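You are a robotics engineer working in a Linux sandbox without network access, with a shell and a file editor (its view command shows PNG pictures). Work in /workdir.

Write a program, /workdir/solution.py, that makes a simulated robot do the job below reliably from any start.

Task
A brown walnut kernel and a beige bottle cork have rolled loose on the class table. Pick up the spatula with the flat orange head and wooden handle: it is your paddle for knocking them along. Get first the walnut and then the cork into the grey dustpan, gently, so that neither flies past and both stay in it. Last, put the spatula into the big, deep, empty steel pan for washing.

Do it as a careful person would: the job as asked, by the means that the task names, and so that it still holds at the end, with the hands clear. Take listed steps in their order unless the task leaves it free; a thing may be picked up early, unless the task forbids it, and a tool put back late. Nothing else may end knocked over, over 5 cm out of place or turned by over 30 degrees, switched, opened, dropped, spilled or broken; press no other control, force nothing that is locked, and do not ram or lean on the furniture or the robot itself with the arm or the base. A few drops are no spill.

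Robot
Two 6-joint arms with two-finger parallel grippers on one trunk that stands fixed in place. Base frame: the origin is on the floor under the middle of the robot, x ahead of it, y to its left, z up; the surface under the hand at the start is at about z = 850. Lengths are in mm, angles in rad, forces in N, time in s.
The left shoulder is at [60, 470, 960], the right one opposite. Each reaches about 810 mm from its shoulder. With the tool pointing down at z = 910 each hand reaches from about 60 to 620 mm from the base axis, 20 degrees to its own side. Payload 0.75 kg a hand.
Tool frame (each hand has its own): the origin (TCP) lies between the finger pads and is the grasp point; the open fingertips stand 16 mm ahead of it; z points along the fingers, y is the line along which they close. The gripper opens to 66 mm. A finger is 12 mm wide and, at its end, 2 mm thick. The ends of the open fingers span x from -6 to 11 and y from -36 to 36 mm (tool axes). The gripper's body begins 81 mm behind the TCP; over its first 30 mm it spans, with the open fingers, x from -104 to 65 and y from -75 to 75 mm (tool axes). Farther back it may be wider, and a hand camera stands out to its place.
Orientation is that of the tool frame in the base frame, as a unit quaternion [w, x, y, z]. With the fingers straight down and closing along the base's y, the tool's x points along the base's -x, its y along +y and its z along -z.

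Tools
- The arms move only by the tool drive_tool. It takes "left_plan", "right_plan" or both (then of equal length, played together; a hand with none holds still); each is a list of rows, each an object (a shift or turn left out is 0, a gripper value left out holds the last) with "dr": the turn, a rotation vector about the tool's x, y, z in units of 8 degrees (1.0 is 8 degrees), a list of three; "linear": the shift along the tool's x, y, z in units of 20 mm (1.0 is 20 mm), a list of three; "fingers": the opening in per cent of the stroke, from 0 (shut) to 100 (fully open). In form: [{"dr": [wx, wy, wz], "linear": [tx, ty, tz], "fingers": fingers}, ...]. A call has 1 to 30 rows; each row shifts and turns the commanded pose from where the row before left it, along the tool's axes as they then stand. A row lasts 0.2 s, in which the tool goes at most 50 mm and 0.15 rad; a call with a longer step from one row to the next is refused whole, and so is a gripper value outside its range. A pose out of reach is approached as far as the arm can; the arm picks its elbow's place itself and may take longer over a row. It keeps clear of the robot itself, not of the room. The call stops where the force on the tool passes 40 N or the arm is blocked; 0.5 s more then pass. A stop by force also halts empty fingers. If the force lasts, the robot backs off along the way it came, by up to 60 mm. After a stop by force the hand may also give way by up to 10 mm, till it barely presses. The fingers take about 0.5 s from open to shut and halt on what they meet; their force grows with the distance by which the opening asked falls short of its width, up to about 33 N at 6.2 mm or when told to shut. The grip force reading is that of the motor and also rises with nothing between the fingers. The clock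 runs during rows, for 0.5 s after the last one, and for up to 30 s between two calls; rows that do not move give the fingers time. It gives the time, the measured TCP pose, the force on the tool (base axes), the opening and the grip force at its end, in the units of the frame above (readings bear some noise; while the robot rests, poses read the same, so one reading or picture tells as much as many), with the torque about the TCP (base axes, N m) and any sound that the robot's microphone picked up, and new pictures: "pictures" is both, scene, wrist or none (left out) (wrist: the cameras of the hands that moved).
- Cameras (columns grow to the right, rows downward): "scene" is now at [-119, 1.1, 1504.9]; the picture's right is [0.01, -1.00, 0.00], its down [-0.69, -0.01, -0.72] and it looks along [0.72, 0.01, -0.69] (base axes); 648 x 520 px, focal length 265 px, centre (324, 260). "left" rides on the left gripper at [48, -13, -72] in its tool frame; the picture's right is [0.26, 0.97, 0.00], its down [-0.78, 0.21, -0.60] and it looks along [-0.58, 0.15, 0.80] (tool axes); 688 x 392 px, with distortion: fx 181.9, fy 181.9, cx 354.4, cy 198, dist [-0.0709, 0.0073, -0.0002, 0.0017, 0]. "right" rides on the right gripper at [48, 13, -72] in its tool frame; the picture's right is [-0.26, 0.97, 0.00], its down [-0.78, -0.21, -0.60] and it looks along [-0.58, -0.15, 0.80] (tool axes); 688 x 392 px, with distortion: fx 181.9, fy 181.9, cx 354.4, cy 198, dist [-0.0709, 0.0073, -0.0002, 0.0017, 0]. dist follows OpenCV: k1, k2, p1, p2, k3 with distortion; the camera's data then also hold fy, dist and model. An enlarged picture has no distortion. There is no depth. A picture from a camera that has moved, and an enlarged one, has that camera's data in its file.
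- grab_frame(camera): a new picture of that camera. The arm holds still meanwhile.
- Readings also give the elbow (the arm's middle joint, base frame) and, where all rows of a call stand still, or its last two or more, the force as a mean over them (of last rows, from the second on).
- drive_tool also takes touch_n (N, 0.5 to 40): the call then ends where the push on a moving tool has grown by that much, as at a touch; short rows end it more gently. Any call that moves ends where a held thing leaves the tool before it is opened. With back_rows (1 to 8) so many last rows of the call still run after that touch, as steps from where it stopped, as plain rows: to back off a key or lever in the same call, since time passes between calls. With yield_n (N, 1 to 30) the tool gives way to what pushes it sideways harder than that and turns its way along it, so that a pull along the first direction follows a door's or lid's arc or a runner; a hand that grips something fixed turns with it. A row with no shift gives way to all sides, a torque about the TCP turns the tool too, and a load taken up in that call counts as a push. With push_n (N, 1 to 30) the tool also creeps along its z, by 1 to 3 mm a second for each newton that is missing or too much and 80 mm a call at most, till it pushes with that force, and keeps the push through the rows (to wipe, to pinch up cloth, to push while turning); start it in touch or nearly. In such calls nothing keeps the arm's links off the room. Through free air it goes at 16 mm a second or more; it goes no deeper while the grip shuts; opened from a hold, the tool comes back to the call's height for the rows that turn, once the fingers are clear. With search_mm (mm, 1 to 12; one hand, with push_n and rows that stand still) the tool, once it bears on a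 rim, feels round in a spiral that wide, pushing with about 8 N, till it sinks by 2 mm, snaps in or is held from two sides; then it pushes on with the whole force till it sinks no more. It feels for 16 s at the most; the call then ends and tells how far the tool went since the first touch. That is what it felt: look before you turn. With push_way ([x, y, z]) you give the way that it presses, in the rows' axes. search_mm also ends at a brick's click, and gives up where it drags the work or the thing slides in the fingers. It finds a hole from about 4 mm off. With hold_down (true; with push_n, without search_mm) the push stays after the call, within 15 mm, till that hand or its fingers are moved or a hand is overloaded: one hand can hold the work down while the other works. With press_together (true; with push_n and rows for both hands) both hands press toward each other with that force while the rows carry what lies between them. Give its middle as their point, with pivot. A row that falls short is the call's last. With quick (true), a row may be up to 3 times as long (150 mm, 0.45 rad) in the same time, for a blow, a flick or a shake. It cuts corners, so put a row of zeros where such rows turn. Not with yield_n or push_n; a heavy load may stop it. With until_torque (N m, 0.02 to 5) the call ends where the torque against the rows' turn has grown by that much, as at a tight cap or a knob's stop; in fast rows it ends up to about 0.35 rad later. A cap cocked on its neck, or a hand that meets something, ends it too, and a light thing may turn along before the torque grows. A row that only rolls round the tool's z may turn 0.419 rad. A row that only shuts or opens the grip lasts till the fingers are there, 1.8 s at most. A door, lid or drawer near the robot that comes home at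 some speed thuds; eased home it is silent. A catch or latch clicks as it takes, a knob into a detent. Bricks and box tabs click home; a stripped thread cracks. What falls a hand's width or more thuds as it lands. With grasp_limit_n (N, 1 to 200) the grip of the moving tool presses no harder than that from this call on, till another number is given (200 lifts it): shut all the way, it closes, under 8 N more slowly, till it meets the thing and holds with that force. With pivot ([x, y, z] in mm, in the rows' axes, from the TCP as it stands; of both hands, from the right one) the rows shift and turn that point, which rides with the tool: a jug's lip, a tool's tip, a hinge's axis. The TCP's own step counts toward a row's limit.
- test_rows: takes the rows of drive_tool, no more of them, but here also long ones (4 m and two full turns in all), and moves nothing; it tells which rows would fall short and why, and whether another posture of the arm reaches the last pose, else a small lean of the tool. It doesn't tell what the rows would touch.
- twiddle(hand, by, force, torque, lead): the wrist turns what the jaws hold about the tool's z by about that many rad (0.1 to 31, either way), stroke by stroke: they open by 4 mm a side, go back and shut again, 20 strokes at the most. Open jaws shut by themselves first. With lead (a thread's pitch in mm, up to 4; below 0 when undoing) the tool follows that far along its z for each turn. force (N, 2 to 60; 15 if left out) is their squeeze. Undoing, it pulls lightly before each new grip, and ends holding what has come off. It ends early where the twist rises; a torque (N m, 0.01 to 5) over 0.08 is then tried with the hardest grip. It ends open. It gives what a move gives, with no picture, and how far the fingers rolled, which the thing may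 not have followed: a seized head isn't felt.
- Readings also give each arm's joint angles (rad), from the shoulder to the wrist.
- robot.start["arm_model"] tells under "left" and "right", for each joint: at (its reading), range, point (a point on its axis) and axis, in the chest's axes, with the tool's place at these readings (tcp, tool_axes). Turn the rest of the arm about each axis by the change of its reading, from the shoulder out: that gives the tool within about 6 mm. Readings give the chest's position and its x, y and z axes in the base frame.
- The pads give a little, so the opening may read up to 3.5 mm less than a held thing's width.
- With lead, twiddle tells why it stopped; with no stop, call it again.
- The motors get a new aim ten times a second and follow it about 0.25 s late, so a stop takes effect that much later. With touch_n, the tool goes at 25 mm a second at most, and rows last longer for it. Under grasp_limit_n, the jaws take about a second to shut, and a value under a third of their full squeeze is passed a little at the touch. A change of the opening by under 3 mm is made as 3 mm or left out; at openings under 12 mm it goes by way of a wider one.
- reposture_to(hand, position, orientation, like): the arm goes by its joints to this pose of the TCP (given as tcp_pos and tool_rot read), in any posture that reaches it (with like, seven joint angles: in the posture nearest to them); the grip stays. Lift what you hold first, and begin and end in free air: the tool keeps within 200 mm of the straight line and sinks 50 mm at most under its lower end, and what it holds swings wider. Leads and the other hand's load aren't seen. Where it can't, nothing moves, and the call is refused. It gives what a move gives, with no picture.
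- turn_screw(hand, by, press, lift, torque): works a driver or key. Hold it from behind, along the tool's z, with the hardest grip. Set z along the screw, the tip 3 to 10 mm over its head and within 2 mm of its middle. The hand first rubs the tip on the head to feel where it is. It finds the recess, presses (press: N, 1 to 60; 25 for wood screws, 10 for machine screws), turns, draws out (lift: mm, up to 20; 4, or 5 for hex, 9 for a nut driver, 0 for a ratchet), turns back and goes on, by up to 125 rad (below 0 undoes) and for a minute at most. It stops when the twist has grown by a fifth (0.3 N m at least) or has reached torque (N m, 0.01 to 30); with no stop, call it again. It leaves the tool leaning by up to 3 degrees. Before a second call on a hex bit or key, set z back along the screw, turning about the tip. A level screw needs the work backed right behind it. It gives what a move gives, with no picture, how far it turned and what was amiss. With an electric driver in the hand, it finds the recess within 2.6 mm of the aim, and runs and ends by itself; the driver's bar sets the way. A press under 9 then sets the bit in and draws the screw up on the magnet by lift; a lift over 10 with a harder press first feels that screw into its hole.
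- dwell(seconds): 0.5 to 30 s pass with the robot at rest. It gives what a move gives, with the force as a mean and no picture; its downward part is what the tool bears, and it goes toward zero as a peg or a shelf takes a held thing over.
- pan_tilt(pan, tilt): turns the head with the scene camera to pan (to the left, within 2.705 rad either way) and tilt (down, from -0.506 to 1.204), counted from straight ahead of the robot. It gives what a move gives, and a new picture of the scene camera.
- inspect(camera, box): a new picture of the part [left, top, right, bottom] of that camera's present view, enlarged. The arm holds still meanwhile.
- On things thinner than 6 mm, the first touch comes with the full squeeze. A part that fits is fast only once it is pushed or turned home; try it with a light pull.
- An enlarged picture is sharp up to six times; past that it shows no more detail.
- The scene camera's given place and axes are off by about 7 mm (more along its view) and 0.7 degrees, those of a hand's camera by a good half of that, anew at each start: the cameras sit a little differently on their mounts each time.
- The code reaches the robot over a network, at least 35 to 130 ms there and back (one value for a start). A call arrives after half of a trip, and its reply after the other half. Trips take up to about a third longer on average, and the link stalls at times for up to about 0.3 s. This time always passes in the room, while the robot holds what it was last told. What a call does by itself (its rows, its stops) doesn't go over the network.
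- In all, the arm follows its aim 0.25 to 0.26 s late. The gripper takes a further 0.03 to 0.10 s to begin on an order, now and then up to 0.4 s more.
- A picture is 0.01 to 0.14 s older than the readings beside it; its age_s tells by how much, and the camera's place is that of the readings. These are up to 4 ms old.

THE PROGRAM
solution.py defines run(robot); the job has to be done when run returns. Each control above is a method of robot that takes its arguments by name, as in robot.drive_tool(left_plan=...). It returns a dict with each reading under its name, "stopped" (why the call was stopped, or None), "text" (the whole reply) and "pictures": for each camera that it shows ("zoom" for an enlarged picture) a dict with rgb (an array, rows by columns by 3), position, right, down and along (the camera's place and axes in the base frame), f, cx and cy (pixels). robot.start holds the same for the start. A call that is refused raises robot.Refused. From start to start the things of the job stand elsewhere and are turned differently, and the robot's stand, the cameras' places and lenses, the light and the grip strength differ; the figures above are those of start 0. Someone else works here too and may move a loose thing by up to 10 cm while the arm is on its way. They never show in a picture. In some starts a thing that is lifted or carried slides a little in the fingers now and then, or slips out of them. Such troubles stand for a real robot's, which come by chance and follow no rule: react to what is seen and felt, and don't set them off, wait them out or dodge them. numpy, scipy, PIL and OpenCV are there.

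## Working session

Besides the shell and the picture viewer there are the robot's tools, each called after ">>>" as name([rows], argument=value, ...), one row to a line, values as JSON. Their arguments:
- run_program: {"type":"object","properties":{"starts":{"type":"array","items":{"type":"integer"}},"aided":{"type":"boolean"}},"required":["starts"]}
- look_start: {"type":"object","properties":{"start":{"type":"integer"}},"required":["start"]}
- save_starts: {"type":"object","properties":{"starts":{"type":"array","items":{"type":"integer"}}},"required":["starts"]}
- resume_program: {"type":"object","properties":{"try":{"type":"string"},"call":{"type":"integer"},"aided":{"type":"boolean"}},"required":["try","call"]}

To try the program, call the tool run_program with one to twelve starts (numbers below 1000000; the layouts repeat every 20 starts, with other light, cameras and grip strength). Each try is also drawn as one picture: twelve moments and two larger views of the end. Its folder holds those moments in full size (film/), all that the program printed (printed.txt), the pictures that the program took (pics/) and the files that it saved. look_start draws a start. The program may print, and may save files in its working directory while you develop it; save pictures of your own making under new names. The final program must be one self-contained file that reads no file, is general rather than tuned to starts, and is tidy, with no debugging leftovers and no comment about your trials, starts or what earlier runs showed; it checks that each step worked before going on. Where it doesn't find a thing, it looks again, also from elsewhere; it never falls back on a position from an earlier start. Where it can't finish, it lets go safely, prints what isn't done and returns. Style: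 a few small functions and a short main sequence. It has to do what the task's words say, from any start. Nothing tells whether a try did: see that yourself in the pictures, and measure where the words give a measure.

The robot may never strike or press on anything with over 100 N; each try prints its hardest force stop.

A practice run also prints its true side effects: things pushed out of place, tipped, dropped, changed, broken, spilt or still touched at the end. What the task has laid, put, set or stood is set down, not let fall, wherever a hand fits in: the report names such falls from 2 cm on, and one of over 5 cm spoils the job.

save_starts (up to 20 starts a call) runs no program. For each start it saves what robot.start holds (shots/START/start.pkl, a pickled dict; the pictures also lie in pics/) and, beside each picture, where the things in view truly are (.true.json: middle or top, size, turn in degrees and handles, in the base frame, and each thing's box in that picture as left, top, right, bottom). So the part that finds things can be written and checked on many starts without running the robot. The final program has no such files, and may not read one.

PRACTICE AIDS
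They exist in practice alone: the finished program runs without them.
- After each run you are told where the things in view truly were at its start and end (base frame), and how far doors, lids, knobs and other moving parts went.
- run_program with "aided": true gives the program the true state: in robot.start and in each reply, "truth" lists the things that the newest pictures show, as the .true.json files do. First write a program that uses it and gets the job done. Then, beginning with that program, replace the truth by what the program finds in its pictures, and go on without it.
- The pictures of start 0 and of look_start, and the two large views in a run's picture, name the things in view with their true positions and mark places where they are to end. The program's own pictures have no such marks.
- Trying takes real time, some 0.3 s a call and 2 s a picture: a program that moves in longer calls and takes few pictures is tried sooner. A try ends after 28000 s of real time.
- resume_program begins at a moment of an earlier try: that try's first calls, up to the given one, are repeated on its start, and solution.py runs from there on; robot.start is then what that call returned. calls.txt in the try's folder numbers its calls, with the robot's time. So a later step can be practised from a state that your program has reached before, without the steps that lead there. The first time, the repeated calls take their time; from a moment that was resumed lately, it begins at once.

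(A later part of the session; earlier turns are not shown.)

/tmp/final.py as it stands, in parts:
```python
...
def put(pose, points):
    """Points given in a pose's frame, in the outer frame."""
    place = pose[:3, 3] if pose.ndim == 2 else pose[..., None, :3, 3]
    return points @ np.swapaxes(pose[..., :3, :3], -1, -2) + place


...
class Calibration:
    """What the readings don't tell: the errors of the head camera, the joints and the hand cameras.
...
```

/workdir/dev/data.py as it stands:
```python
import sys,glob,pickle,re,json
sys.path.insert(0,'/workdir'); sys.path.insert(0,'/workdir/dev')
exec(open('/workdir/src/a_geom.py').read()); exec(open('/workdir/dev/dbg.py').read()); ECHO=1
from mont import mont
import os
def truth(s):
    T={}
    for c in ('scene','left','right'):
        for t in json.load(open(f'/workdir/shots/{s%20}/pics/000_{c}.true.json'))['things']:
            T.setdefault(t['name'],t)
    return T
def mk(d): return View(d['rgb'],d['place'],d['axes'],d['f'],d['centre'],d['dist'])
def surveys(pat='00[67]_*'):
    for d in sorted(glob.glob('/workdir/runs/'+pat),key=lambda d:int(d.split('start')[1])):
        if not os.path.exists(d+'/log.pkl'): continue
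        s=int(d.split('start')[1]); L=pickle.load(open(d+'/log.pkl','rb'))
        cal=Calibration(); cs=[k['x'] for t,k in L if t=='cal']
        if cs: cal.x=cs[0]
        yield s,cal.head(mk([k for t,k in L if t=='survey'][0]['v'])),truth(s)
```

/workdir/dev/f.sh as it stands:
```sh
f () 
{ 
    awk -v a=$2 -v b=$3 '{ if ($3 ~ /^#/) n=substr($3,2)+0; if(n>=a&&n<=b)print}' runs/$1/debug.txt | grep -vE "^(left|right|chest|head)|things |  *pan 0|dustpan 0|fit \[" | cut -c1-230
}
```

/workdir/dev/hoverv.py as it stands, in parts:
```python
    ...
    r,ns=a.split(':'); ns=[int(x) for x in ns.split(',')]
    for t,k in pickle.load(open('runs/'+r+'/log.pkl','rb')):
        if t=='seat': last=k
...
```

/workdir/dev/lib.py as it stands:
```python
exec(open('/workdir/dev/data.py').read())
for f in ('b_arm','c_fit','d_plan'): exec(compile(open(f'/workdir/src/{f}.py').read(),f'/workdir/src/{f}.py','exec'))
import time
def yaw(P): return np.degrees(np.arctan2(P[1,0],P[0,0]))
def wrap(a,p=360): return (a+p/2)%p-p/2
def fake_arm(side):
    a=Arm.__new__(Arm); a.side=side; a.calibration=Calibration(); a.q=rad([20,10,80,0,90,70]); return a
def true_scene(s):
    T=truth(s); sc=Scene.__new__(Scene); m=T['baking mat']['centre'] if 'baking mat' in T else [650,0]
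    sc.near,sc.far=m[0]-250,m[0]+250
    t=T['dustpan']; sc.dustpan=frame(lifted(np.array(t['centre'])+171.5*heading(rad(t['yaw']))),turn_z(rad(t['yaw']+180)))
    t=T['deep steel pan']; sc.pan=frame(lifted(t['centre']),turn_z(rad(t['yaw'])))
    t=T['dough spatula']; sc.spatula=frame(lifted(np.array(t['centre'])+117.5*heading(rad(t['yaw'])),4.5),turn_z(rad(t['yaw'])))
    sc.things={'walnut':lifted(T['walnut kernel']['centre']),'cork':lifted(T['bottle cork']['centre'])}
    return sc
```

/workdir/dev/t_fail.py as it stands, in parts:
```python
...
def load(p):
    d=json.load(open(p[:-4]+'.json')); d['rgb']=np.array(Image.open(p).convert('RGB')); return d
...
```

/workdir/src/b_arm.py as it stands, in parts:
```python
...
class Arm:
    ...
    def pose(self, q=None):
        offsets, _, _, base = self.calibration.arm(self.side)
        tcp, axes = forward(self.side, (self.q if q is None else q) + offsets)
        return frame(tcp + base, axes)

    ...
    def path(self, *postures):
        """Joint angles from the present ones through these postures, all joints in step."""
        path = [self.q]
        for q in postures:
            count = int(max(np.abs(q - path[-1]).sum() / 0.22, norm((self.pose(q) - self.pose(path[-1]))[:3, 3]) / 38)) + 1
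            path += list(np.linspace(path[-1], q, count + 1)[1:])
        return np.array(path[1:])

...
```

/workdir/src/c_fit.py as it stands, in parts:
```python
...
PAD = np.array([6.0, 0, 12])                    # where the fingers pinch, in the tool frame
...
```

View /workdir/runs/023_start302/film.png

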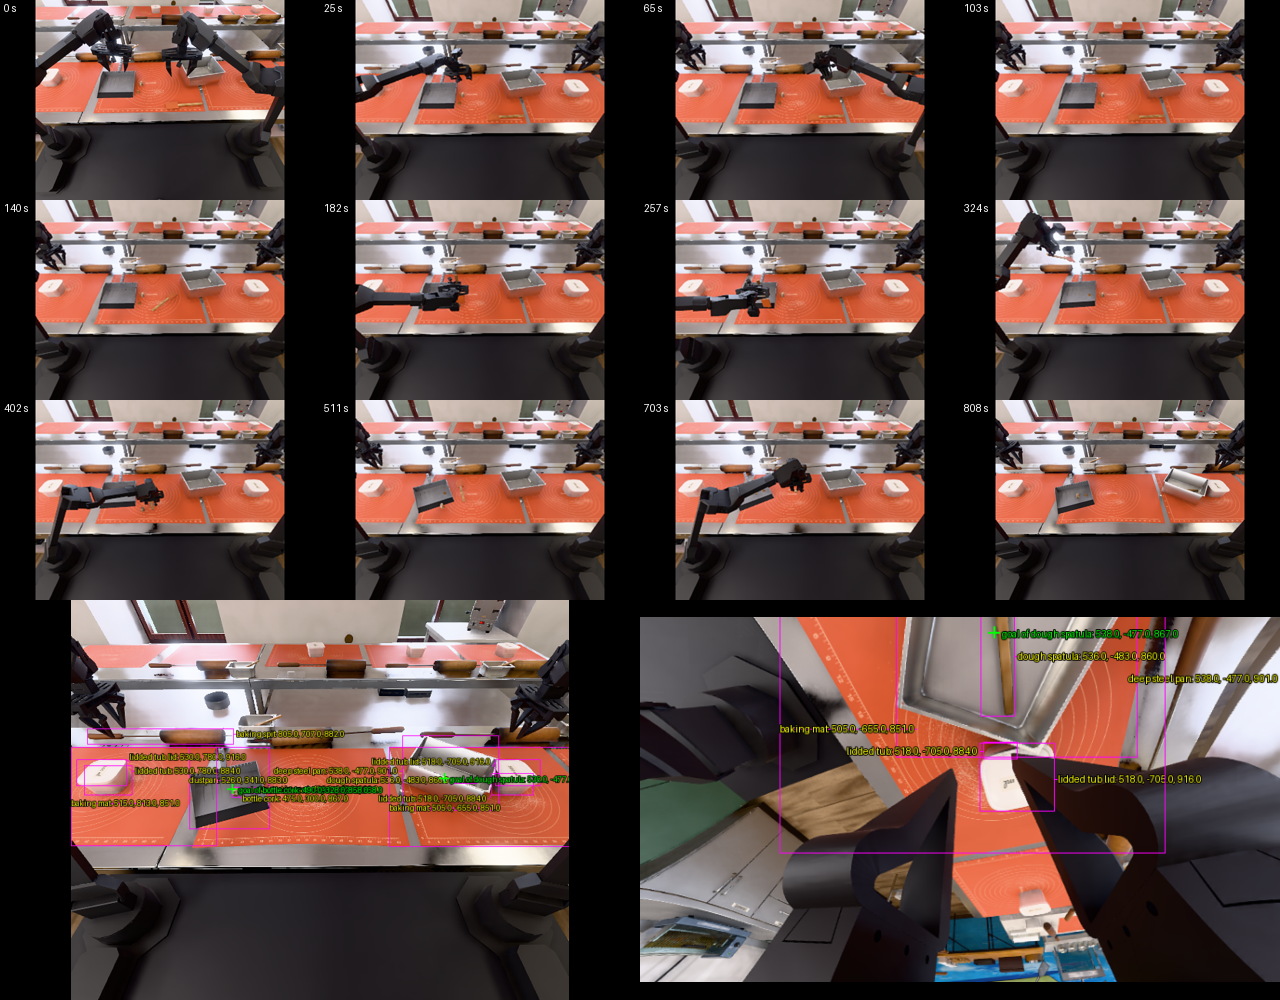

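```bash
cd /workdir && . dev/f.sh; f 023_start302 493 530 | grep -E "SCENE|seat|travel|gripped|release|washed"; f 023_start317 423 452 | grep -E "SCENE|seat|travel|gripped|release|washed|STOP|stopped"; grep -A25 "STOP" runs/023_start317/debug.txt | grep -E "right_tcp_pos"; cat > dev/t_tilt.py <<'E'
import sys; sys.path.insert(0,'dev')
from lib import *
import pickle,glob
# tilt of the spatula at the first picture after each pick-up, by place of the grasp
for r in sys.argv[1:]:
    L=pickle.load(open(r+'/log.pkl','rb')); out=[]; prev=None
    for t,k in L:
        if t in('sight','rest','seat') and 'q' in k and 'dough spatula' in k['T']:
            T=k['T']['dough spatula']; cal=Calibration(); cal.x=k['x']; a=fake_arm(k['side']); a.calibration=cal; P=a.pose(k['q'])
            up=T['centre'][2]>875 and norm(P[:3,3]-T['centre'])<110
            if up and not prev:
                d=norm(put(P,PAD)-T['centre']); lean=np.degrees(np.arccos(-P[2,2]))
                out.append('%s d%.0f lean%.0f tilt%.0f'%(k['side'][0],d,lean,T['tilt']))
            prev=up
        elif t=='view_take': prev=False
    print(r[5:],' | '.join(out))
E
python3 dev/t_tilt.py runs/013* runs/014* runs/023*
```

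```text
2587  742 #493 SCENE dp [516.3 346.9] 20 (525 341 32 y-161 t0) pan [ 558.8 -308. ] -79 (565 -309 50 y-79 t0) sp (array([388.9,  33.3]), 16) (396 29 5 y15 t0)
2587  742 #493 travel right [60. 44. 49.  1. 86. 45.] 0.21
2627  755 #500 gripped 15.0 24.5 [ 1.  -0.1  0.8]
2643  756 #501 travel right [-14.  18.  55.   0. 107.  76.] 0.22
2674  762 #503 seat fit 22.49 [0.6 0.6 2.5] 1.11 match 1.0
2674  762 #503 seat angle 67.5 pad [-190.6   -0.6   -1.5] gap 15.0
2680  762 #505 SCENE dp [516.6 346.7] 20 (526 341 32 y-160 t0) pan [ 530.2 -471.7] 57 (536 -474 50 y-123 t0) sp None (482 -639 225 y-91 t22)
2680  762 #505 travel right [ -8.  24.  55.   1. 100. -95.] 0.19
2758  786 #522     release tip [ 536.2 -375.2] low -61.0 true 6 cerr [ -4.9  -0.5 -24.8] W (486 245 9 y-157 t17) C (475 300 16 y-63 t97) D (526 341 32 y-160 t0)
2771  790 #525 washed 0.99 [-5.  -6.5  0. ]
2771  790 #525 travel right [-14.  18.  55.   0. 107.  76.] 0.21
2791  800 #529 SCENE dp [516.5 346.8] 20 (526 341 32 y-160 t0) pan [ 535.2 -477.4] 56 (538 -477 50 y-124 t0) sp None (536 -483 9 y86 t0)
2791  800 #529 travel right [-14.  18.  55.   0. 107.  76.] 0.05
2796  803 #530 travel right [-14.  18.  55.   0. 107.  76.] 0.05
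2226  655 #423 SCENE dp [516.3 233.7] -12 (519 237 32 y168 t0) pan [ 536.3 -369.6] 11 (541 -367 50 y-169 t0) sp (array([412.9, -70. ]), -44) (416 -71 5 y-44 t0)
2226  655 #423 travel right [56. 41. 55. -0. 83. 99.] 0.19
2292  671 #435 gripped 15.0 32.6 [ 0.8  1.8 -1.7]
2299  673 #436 travel right [-14.  18.  55.   0. 107.  76.] 0.2
2315  677 #438 seat fit -0.16 [ 2.4  0.1 -1.2] -0.72 match 1.0
2315  677 #438 seat angle 90.2 pad [-192.4   -0.1    2.2] gap 15.0
2322  677 #440 SCENE dp [513.9 233.3] -13 (517 237 32 y167 t0) pan [ 534.9 -370.2] 10 (541 -367 50 y-169 t0) sp None (482 -642 246 y-92 t2)
2322  677 #440 travel right [  7.  13.  85.  -0.  81. -36.] 0.19
2358  690 #445 STOP clock: 689.6
stopped in row 3 (right hand): the held thing left the tool; the commanded pose is now the measured one
2359  690 #446 TROUBLE the right arm was stopped
2359  690 #446 travel right [-14.  18.  55.   0. 107.  76.] 1.72
2385  700 #450 SCENE dp [513.5 233.3] -13 (517 237 32 y167 t0) pan [ 534.4 -370.3] 10 (541 -367 50 y-169 t0) sp None (537 -377 9 y44 t0)
2385  700 #450 travel left [ 20.  15.  65.   0. 100.  20.] 0.12
2400  706 #452 travel left [ 45.  15.  65.   0. 100.  45.] 0.08
right_tcp_pos: [485.5, -419.3, 885.7]
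013_start161 r d11 lean0 tilt0 | l d74 lean5 tilt25 | r d68 lean3 tilt2
013_start163 l d69 lean4 tilt34 | l d69 lean3 tilt22 | r d73 lean2 tilt2
013_start167 l d74 lean1 tilt24 | l d70 lean1 tilt27 | l d70 lean1 tilt19 | r d77 lean5 tilt10
013_start168 r d2 lean44 tilt1 | l d71 lean4 tilt17 | l d69 lean3 tilt19 | l d70 lean3 tilt19 | l d70 lean3 tilt19 | l d69 lean4 tilt19 | l d68 lean4 tilt19 | l d69 lean4 tilt19 | l d69 lean4 tilt19 | l d69 lean3 tilt20
013_start171 r d6 lean0 tilt0 | l d76 lean1 tilt20 | r d75 lean3 tilt3
013_start174 r d8 lean0 tilt0 | l d76 lean2 tilt28 | l d75 lean2 tilt26 | r d72 lean2 tilt2
013_start175 r d7 lean1 tilt1 | l d70 lean1 tilt26 | l d71 lean1 tilt22
013_start178 l d74 lean1 tilt23 | l d72 lean2 tilt24 | r d76 lean1 tilt6
014_start163 l d69 lean3 tilt31 | l d69 lean3 tilt19 | r d76 lean2 tilt7
014_start167 l d74 lean1 tilt25 | l d70 lean1 tilt23 | l d70 lean1 tilt22
014_start168 r d6 lean45 tilt0 | l d70 lean3 tilt17 | r d74 lean2 tilt2
014_start175 r d6 lean1 tilt2 | l d72 lean1 tilt32 | l d71 lean1 tilt23 | r d74 lean0 tilt1
023_start302 r d6 lean1 tilt13 | l d65 lean5 tilt17 | l d67 lean5 tilt44 | l d64 lean5 tilt27 | r d76 lean2 tilt22
023_start304 l d74 lean0 tilt20 | l d72 lean1 tilt23 | r d74 lean2 tilt3
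023_start306 l d74 lean3 tilt22 | r d73 lean3 tilt3
023_start310 l d74 lean2 tilt18 | r d71 lean3 tilt3
023_start312 l d73 lean2 tilt20 | r d78 lean2 tilt2
023_start316 l d74 lean1 tilt19 | r d74 lean1 tilt1
023_start317 l d74 lean1 tilt23 | l d72 lean0 tilt40 | r d72 lean2 tilt2
023_start319 r d7 lean0 tilt3 | l d80 lean3 tilt26 | l d77 lean3 tilt31 | l d99 lean20 tilt37 | r d70 lean2 tilt10
```

```bash
cd /workdir && dev/brief.sh 023_start319; for r in 304 306 310 312 316; do dev/brief.sh 023_start$r | tr '\n' ' ' | sed -E 's/#[0-9]+ D[0-9]+ [0-9]+ (3[0-9] )?y-?[0-9]+ (t1 )?//g; s/\([0-9-]+,[0-9-]+>[^ ]* L[0-9]+ (d[^ ]*) g0\)/\1/g; s/flick \([^)]*\)/F/g'; echo; done; python3 - <<'E'
import pickle
last=None
for t,k in pickle.load(open('/workdir/runs/023_start319/log.pkl','rb')):
    T=k['T'].get('lidded tub')
    if T and T['centre'][1]>0 and (last is None or abs(T['centre'][0]-last[0])+abs(T['centre'][1]-last[1])>1): print(k['n'],t,T['centre'],T.get('size')); last=T['centre']
E
```

```text
#5 D637 190 y180 
#25 D637 190 y180 s0 [601 936] relay 0.97 gripped release 
#48 D637 190 y180 s0 [602 940] gripped STOP clock: 148.1 TROUBLE the left arm was stopped 
#66 D637 190 y180 s0 [605 941] gripped a67/193 
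#79 D637 190 y180 Pw(482,-6>-9,4 L58 d- g0) a62/197 
#101 D637 190 y180 Pw(415,-5>0,10 L93 d- g0) a62/204 
#122 D637 190 y180 Pw(380,110>10,-0 L173 d-83 g0) flick (565 110 9 y-119 t17) a55/205 
#169 D646 195 y-176 Pw(540,117>9,-4 L35 d62 g0) a46/206 
#199 D645 197 y-176 Pc(578,-36>-9,4 L125 d- g0) a29/206 
#230 D646 197 y-176 s0 [634] relay 0.9 release 
#252 D637 189 y-174 s0 [639] gripped a61/191 
#266 D637 189 y-174 Pc(497,-23>-8,6 L55 d- g0) a58/195 
#291 D637 189 y-174 Pc(444,-8>-1,10 L103 d- g0) a52/195 
#314 D637 189 y-174 Pc(399,108>10,1 L163 d-72 g0) flick (478 120 19 y-163 t50) a48/206 
#346 D641 190 y-173 Pc(456,113>10,1 L113 d-20 g0) a36/211 
#387 D640 189 y-175 relay 0.77 STOP clock: 678.1 TROUBLE the left arm was stopped 
#401 D639 188 y-175 gripped a80/191 
#413 D639 188 y-175 release washed 1.1 [-4.8  0.4  0. ] 
#430 D639 188 y-175 END real 2413
  s0 [680 745] gripped STOP clock: 96.6 TROUBLE the left arm was stopped  s0 [679 747] gripped a70/194  Pwd- a66/194  Pwd- a63/195  Pwd-52 a63/199  Pcd- a58/199  Pcd- a56/199  Pcd-76 F a47/202  Pcd-27 F a41/202  Pcd-28 F a37/209  s0 [385] relay 0.96 release  s0 [386] gripped a68/192  Pcd-26 a65/199  relay 0.96 release  gripped STOP clock: 545.1 TROUBLE the right arm was stopped  gripped a85/191  release washed 1.04 [-2.5 -1.8  0. ]  END real 2039 
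  s0 [ 716 1141] s40 [ 668 1045] s80 [607 973] s120 [595 823] gripped a71/190  Pwd- a71/190  Pwd- a70/190  Pwd-64 a71/190  Pcd- a71/190  Pcd- a72/190  Pcd- a72/190  Pcd-65 F a72/190  Pcd-22 a72/190  relay 0.96 release  gripped a91/191  release washed 1.02 [-3.  -0.2  0. ]  END real 1624 
  s0 [547 845] gripped a70/192  Pwd-149 a72/191  Pwd-59 F a71/191  Pcd- a71/192  Pcd- a73/192  Pcd-72 F a73/192  Pcd-19 a74/192  relay 0.96 release  gripped a89/191  release washed 1.04 [-3.1  0.1  0. ]  END real 1349 
  s0 [ 413 1052] gripped a71/194  Pwd-97 a72/194  Pwd-59 a72/194  Pcd- a71/194  Pcd- a72/194  Pcd- a72/194  Pcd-75 F a73/194  Pcd-26 a73/195  relay 0.96 release  gripped a92/191  release washed 1.04 [-2.6 -2.8  0. ]  END real 1504 
  s0 [ 673 1032] s40 [624 983] s80 [612 900] gripped a71/194  Pwd- a71/193  Pwd- a72/193  Pwd-73 F a72/193  Pwd55 a71/193  Pcd- a72/193  Pcd- a72/193  Pcd- a74/192  Pcd-74 F a74/192  Pcd-21 a74/192  relay 0.96 release  gripped a91/192  release washed 1.0 [-4.5 -0.6  0. ]  END real 1898 
16 sight [630.0, 680.0, 884.0] [122.0, 122.0, 65.0]
403 sight [638.0, 690.0, 884.0] [122.0, 122.0, 65.0]
```

```bash
cd /workdir && for r in 319 304; do grep -B3 -A25 "STOP" runs/023_start$r/debug.txt | grep -E "^stopped|tcp_pos|gripped|finger_gap|STOP|bared|seat" | cut -c1-130 | tr '\n' ' ' | sed -E 's/ +/ /g; s/; the commanded pose is now the measured one/\n/g'; done; . dev/f.sh; f 023_start319 383 402 | grep -E "seat|SCENE|travel|STOP"; f 023_start319 228 252 | grep -E "seat|SCENE|travel|release"
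```

```text
 379 146 #60 gripped 15.0 22.3 [-2. 1.2 -0.8] 388 148 #61 STOP clock: 148.1 left_tcp_pos: [389.3, -5.2, 914.2] left_finger_gap: 0.0 right_tcp_pos: [481.7, -577.0, 1119.9] right_finger_gap: 33.1 stopped in row 5 (left hand): the held thing left the tool
 2177 670 #391 bared [0.0, 0.0, 0.0, 0.0] 2215 678 #396 STOP clock: 678.1 left_tcp_pos: [370.8, 20.3, 898.1] left_finger_gap: 0.0 right_tcp_pos: [481.9, -576.2, 1119.6] right_finger_gap: 33.1 stopped in row 11 (left hand): the held thing left the tool
  205 94 #32 gripped 14.9 27.7 [1.5 0.5 0.9] 214 97 #33 STOP clock: 96.6 left_tcp_pos: [311.0, 8.9, 913.1] left_finger_gap: 0.0 right_tcp_pos: [485.9, -576.3, 1109.2] right_finger_gap: 66.1 stopped in row 6 (left hand): the held thing left the tool
 1862 542 #358 gripped 14.9 27.9 [ 1.6 -0.3 1.5] 1873 545 #360 STOP clock: 545.1 left_tcp_pos: [480.1, 576.8, 1116.3] left_finger_gap: 32.9 right_tcp_pos: [378.6, -28.0, 967.6] right_finger_gap: 0.0 stopped in row 4 (right hand): the held thing left the tool
 2147  658 #385 seat fit 34.06 [20.8 -1.5  0.7] 0.98 match 1.0
2147  658 #385 seat angle 35.9 pad [-210.8    1.5    1.8] gap 14.8
2151  658 #387 SCENE dp [643.2 181.3] 5 (640 189 32 y-175 t0) pan [ 597.4 -355.5] -90 (600 -350 50 y-90 t0) sp None (486 626 168 y87 t55)
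2151  658 #387 travel left [ 55.  36.  42.   4.  84. -21.] 0.24
2215  678 #396 STOP clock: 678.1
2217  679 #397 travel left [-14.  18.  55.   0. 107.  76.] 2.96
2249  688 #401 SCENE dp [642.2 181. ] 5 (639 188 32 y-175 t0) pan [ 597.5 -355.6] -90 (600 -350 50 y-90 t0) sp (array([396.5, -72.7]), -77) (395 -70 5 y-77 t0)
2249  688 #401 travel right [ 55.  48.  41.   1.  91. 134.] 0.2
1276  413 #228 seat fit 40.89 [16.2 -1.3  0.6] 0.96 match 1.0
1276  413 #228 seat angle 29.1 pad [-206.2    1.3    1.9] gap 15.0
1280  413 #230 SCENE dp [648.6 189.5] 4 (646 197 32 y-176 t0) pan [ 597.2 -355. ] -90 (600 -350 50 y-90 t0) sp None (491 614 163 y84 t62)
1282  413 #230 travel left [ 48.  30.  50.  10.  87. -42.] 0.24
1383  440 #246     release tip [389.7 -67.3] low -131.2 true -1 cerr [  2.6  28.6 -56.2] W (580 93 9 y-124 t17) C (473 1 15 y-155 t0) D (637 189 32 y-174 t0)
1391  443 #248 travel left [-14.  18.  55.   0. 107.  76.] 0.25
1414  453 #252 SCENE dp [640.  182.1] 6 (637 189 32 y-174 t0) pan [ 597.3 -355.1] -90 (600 -350 50 y-90 t0) sp (array([388.5,  -9.8]), -92) (387 -7 5 y-91 t0)
1416  453 #252 travel left [ 46.  27.  81.  13.  61. -52.] 0.26
```

```bash
cd /workdir && ls && wc -l src/*.py && cat src/e_job.py
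```

```text
build.sh
dev
final.sh
pics
runs
shots
solution.py
src
start0
tools_truth.py
v
  274 src/a_geom.py
  150 src/b_arm.py
  315 src/c_fit.py
  223 src/d_plan.py
  332 src/e_job.py
 1294 total


# ---------------------------------------------------------------- the job

REST = rad([-14, 18, 55, 0, 107, 76])           # hand out of the head's view, over the neighbouring mat
TOUR = rad([[48, 10, 70, 0, 100, 48], [45, 5, 92, 30, 32, 140], [48, 15, 72, -20, 65, -60]])
LOOKOUTS = np.vstack([rad([[20, 15, 65, 0, 100, 20], [45, 15, 65, 0, 100, 45], [15, 10, 70, 0, 100, 105]]), REST])
FINGERTIP = np.array([5.0, 0, 16])
GAP = {"walnut": 4.5, "cork": 6.0}              # under the blade's edge as it pushes
FLICK = {"walnut": ((6, 6), (15, 12), (27, 15), (38, 12)),      # forward and up, to roll a thing over the lip's edge
         "cork": ((3, 8), (9, 16), (20, 22))}


def apart(a, b, middle):
    """How far two poses of a thing differ, a degree counting as 2 mm."""
    return max(norm(put(a, middle) - put(b, middle)), 2 * np.degrees(np.arccos(np.clip(a[:3, 0] @ b[:3, 0], -1, 1))))


class Job:
    """The robot with what it knows. A step gives True if its goal is seen to be reached; else it does one thing toward it."""

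    def __init__(self, robot):
        self.calibration = Calibration()
        self.arms = self.left, self.right = [Arm(robot, side, self.calibration) for side in ("left", "right")]
        self.head = Head(robot, self.calibration)
        self.scene = self.overview = None
        self.holder = self.first_seat = self.level = self.seat = self.droop = None
        self.inside = {"walnut": False, "cork": False}
        self.meddled = self.startled = self.washed = False

    # Looking and moving about

    def held(self):
        return self.holder.pose() @ self.seat if self.holder else None

    def park(self):
        for arm in self.arms:
            if self.scene is None:
                arm.reposture(REST)
            elif np.abs(arm.q - REST).max() > 0.1:
                self.travel(arm, REST)

    def look(self):
        """Take the hands out of the way and see how everything stands."""
        self.park()
        self.measure_seat()
        self.overview = self.head.survey()
        try:
            scene = Scene(self.calibration.head(self.overview), self.held())
        except Trouble:
            self.head.turn()
            raise
        if self.scene:                          # the dustpan's proper place moves with it unless the robot moved it
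            scene.home = self.scene.home if self.meddled else scene.dustpan @ inv(self.scene.dustpan) @ self.scene.home
        self.scene, self.meddled = scene, False
        DEBUG_SCENE(self)

    def measure_seat(self):
        if self.holder and self.holder.gap < 7:
            self.holder = None
        if self.holder:
            self.level, self.droop = find_seat(self.holder.sight(), self.holder.pose(), self.first_seat)
            self.seat = drooped(self.level, self.droop)
            DEBUG_SEAT(self)

    def search(self, found):
        """Look down with the hands' cameras for what the head doesn't see."""
        for arm in self.arms:
            for q in LOOKOUTS:
                if not found():
                    self.travel(arm, q)
                    self.scene.add(arm.sight(self.overview), self.held())
            self.park()
        return found()

    def travel(self, arm, q, fingers=None):
        """Swing to a posture, raising the arm on the way as far as needed."""
        if not np.isfinite(q).all():
            raise Trouble(f"the {arm.side} arm can't reach that far")
        points = np.vstack([GRIPPER, put(self.seat, SPATULA)]) if arm is self.holder else GRIPPER

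        def risk(path):
            swept = put(np.array([arm.pose(step) for step in path]), points)
            room = np.minimum(self.scene.clearance(swept), swept[..., 2] - TABLE - 20).min(1)
            return np.sum(ramp(room, 35, -5) ** 3) + len(path) / 100

        higher = arm.joints(np.array([raised(arm.pose(), height) for height in (60, 130)]))
        starts = [arm.q, *higher[joint_room(higher) > 0]]
        lifts = np.outer(rad([0, 8, 16, 24, 32]), [0, -1, 0, 0, 0, 0])
        paths = [arm.path(start, start + lift, q + lift, q) for start, lift in product(starts, lifts)]
        DEBUG('travel', arm.side, np.degrees(q).round(), round(float(min(map(risk, paths))), 2))
        arm.follow(min(paths, key=risk), fingers)

    def approach(self, arm, pose, fingers=None):
        """Go to a pose over the work and make sure that nothing was moved meanwhile. Gives the hand's sight."""
        self.travel(arm, arm.joints(pose), fingers)
        sight, glance = arm.sight(self.overview), Sight(self.head.look_at(lifted([self.scene.near + 200, 0]), 480))
        self.startled = self.scene.changed(glance, self.held()) and not self.startled
        if self.startled:
            DEBUG_VIEW('startled', glance, [])
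            raise Trouble("something was moved")
        return sight

    def calibrate(self):
        """Show each hand's camera the mat from different postures."""
        unsure = [arm for arm in self.arms if self.calibration.pictures[arm.side] < 3]
        for arm in unsure:
            for q in TOUR:
                self.travel(arm, q)
                arm.sight(self.overview)
            self.park()
        return not unsure

    # Taking and laying down

    def come_down(self, arm, tool, point):
        for height, step in ((25, 12), (8, 6), (0, 4)):
            arm.line(raised(tool, height), step)
        arm.settle(tool, point)

    def take_spatula(self, arm, tool):
        spatula = self.scene.spatula
        sight = self.approach(arm, raised(spatula @ tool, HOVER), fingers=65)
        _, seen = fit_spatula(sight, spatula)
        middle = put(seen, np.outer(np.arange(-225, -85, 5), [1, 0, 0]))
        wood, mat = (sight.view.sample(middle, looks).mean() for looks in (sight.brown, sight.mat))
        DEBUG_VIEW('take', sight, [put(seen, HANDLE), put(seen, BLADE)], wood, mat, (inv(spatula) @ seen)[:3, 3], apart(seen, spatula, HANDLE.mean(0)))
        if wood < 0.3 + 2 * mat or apart(seen, spatula, HANDLE.mean(0)) > 14:
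            raise Trouble("the spatula isn't where it was")
        self.come_down(arm, seen @ tool, FINGERTIP)
        arm.grip(0)
        DEBUG('gripped', arm.gap, arm.reply[arm.side + '_grip_force'], (inv(seen @ tool) @ arm.pose())[:3, 3])
        if 11 < arm.gap < 19:
            self.holder, self.droop = arm, 0.0
            self.first_seat = self.level = self.seat = inv(tool)
        else:
            arm.grip(65)
        arm.line(raised(seen @ tool, HOVER), 10)

    def lay_spatula(self, place, rise=HOVER):
        """Set the spatula down, its head first where that droops, let go and rise."""
        arm, arc = self.holder, place @ laying(self.level, self.droop)
        self.approach(arm, raised(arc[0], rise))
        arm.settle(raised(arc[0], rise), FINGERTIP, (3, 3, 6))
        self.come_down(arm, arc[0], FINGERTIP)
        if len(arc) > 1:
            arm.follow(arm.joints(arc[1:]))
            arm.settle(arc[-1], FINGERTIP)
        DEBUG_TRUTH(self, 'release')
        arm.grip(50)
        self.holder = None
        arm.line(raised(arc[-1], rise), 12)

    def fetch(self, taker, options):
        """One step toward this arm holding the spatula with one of these grasps."""
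        if self.holder:
            _, _, place = plan_relay(self.scene, [(self.holder, laying(self.level, self.droop), 1)], taker, options)
            return self.lay_spatula(place)
        if not self.search(lambda: self.scene.spatula is not None):
            raise Trouble("the spatula wasn't found")
        tool, worth = best_grasp(taker, self.scene, [self.scene.spatula], options)
        if worth > 0.3:
            return self.take_spatula(taker, tool)
        grasps, welcome = TO_CARRY
        carriers = [(arm, [tool], worth) for arm in self.arms
                    for tool, worth in zip(grasps, welcome * freedom(arm, self.scene, self.scene.spatula @ grasps)) if worth]
        arm, tool, place = plan_relay(self.scene, carriers, taker, options)
        self.take_spatula(arm, tool)
        if self.holder:
            self.lay_spatula(place)

    # The dustpan

    def slide_dustpan(self, goal):
        """Slide the dustpan toward this place, unless it stands there already."""
        arm, dustpan = self.left, self.scene.dustpan
        if apart(dustpan, goal, np.array([170, 0, 0])) < 25:
            return True
        if arm is self.holder:
            return self.fetch(self.right, TO_WASH)
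        tool, width, stop = plan_slide(arm, self.scene, goal)
        self.approach(arm, raised(dustpan @ tool, HOVER), fingers=80)
        self.meddled = True
        self.come_down(arm, dustpan @ tool, FINGERTIP)
        try:
            arm.grip(0)
            DEBUG_TRUTH(self, 'handle', arm.gap)
            if arm.gap < width:
                raise Trouble("the fingers missed the dustpan")
            for pose in between(dustpan, stop, int(norm((stop - dustpan)[:3, 3]) / 30) + 1):
                arm.line(pose @ tool, 6)
            DEBUG_TRUTH(self, 'slid', arm.gap)
        finally:
            arm.grip(80)
            arm.line(raised(arm.pose(), HOVER), 12)

    def restore(self):
        return self.slide_dustpan(self.scene.home)

    def dustpan_creep(self):
        """Where along its length the dustpan stands now, counted from where it stood in the overview."""
        dustpan = self.scene.dustpan
        sight, shifts = Sight(self.head.look_at(put(dustpan, np.array([100, 0, 20])))), np.arange(-6, 30, 0.25)
        return shifts[np.argmax([sight.edges(put(dustpan, DUSTPAN_EDGES + [x, 0, 0])) for x in shifts])]

    # Sweeping

    def sweep(self, name):
        scene = self.scene
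        if not self.search(lambda: scene.things[name] is not None or self.inside[name]):
            raise Trouble(f"the {name} wasn't found")
        self.inside[name] = scene.things[name] is None or scene.depth(name) > (70 if self.inside[name] else 88)
        if self.inside[name]:
            return True
        if (scene.astray() and not self.restore()) or self.push(self.left, name):
            return False
        stand = plan_shift(self.left, scene, name)
        if stand is None:
            if not self.push(self.right, name):
                self.fetch(self.right, TO_SWEEP)
        elif self.holder is self.right or self.slide_dustpan(stand):
            self.fetch(self.left, TO_SWEEP)
        return False

    def push(self, arm, name):
        """Make the next push, if this arm holds the spatula fit for it."""
        if arm is not self.holder:
            return False
        angle, lever = np.degrees(np.arccos(self.seat[2, 0])), -put(inv(self.seat), PAD)[0]
        if not (38 < angle < 85 and 165 < lever < 214):
            return False
        cost, stroke = plan_push(arm, self.seat, self.scene, name)
        if cost < NEVER:
            DEBUG('PUSH', name, stroke.blade[:2, 3], stroke.way[:2] * 10, stroke.length, 'depth', stroke.depth(0), stroke.depth(stroke.length), 'gap', 0)
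            self.shove(name, stroke, self.set_blade(stroke, GAP[name]))
        return cost < NEVER

    def set_blade(self, stroke, gap):
        """Bring the blade down behind a thing, touch the ground and lift it by this gap. Gives the height to keep."""
        arm = self.holder
        sight = self.approach(arm, stroke.pose(0, HOVER) @ inv(self.seat))
        droop = find_seat(sight, arm.pose(), self.first_seat)[1]
        if 0 < droop - self.droop < rad(13):    # it has sunk further on the way
            self.seat = drooped(self.level, droop)
        self.meddled, tool, tip = True, stroke.pose(0, 0) @ inv(self.seat), self.seat[:3, 3]
        arm.settle(raised(tool, HOVER), tip, (4, 4, 6))
        arm.line(raised(tool, 25), 12)
        arm.line(raised(tool, 10), 6)
        arm.settle(raised(tool, 10), tip, (3, 3, 5))
        ground = arm.touch(tool, tip)
        DEBUG_TRUTH(self, 'touched', 'x')
        if ground > 13:
            arm.line(raised(tool, HOVER), 15)
            raise Trouble("the blade came down on something")
        arm.settle(raised(tool, ground + gap), tip)
        DEBUG_TRUTH(self, 'down', 'x')
        return ground + gap

    def shove(self, name, stroke, height):
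        """Push a thing along. Where it catches on the lip, so that the dustpan begins to move, roll it over the edge."""
        arm, done = self.holder, 0.0

        def tool(ahead, rise=0.0):
            return stroke.pose(done + ahead, height + rise) @ inv(self.seat)

        stood = self.dustpan_creep() if stroke.depth(stroke.length) > AT_LIP else None
        while done < stroke.length:
            done = min(stroke.length, done + stroke.step(done))
            arm.line(tool(0), 6)
            depth = stroke.depth(done)
            caught = depth > AT_LIP and self.dustpan_creep() - stood > np.interp(depth, [0, 40], [1.9, 7])
            DEBUG_TRUTH(self, 'd%.0f' % max(depth, -999), name) if depth > -36 or done == stroke.length else None
            if caught:
                DEBUG('FLICK')
                arm.follow(arm.joints(np.array([tool(ahead, rise) for ahead, rise in FLICK[name]])))
                done += FLICK[name][-1][0]
                DEBUG_TRUTH(self, 'flicked', name)
                break
        else:
            arm.line(tool(-6, 8), 6)
        arm.line(tool(-6, HOVER), 15)

    # The end

    def wash(self):
        if self.washed:
            return True
        place = place_in_pan(self.right, self.scene, laying(self.level, self.droop)) if self.holder is self.right else None
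        if place is None:
            return self.fetch(self.right, TO_WASH)
        self.lay_spatula(raised(place, 6), 120)
        sight = self.right.sight(self.overview)
        match, seen = fit_spatula(sight, place)
        DEBUG_VIEW('washed', sight, [put(seen, HANDLE), put(seen, BLADE)], match, (inv(place) @ seen)[:3, 3])
        self.washed = match > 0.5 and apart(seen, place, HANDLE.mean(0)) < 50

    def let_go(self):
        """Leave things safe: the spatula on the table, the dustpan in its place, the hands clear."""
        self.look()
        if self.holder:
            self.fetch(self.holder, TO_CARRY)
            self.look()
        self.restore()
        self.park()


def run(robot):
    job = Job(robot)
    steps = {"calibrating the arms": job.calibrate,
             "the walnut into the dustpan": lambda: job.sweep("walnut"),
             "the cork into the dustpan": lambda: job.sweep("cork"),
             "the dustpan back in its place": job.restore,
             "the spatula into the steel pan": job.wash}
    undone, troubles = list(steps), []
    for _ in range(60):
        try:
            job.look()
            undone = list(steps)
            while undone and steps[undone[0]]():
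                undone.pop(0)
            troubles = []
        except (Trouble, robot.Refused) as trouble:
            DEBUG('TROUBLE', trouble)
            troubles.append(trouble)
        if not undone or len(troubles) > 4:
            break
    if undone:
        try:
            job.let_go()
        except (Trouble, robot.Refused) as trouble:
            troubles.append(trouble)
        print("Not done:", "; ".join(undone), *(f"({trouble})" for trouble in troubles[-1:]))
```

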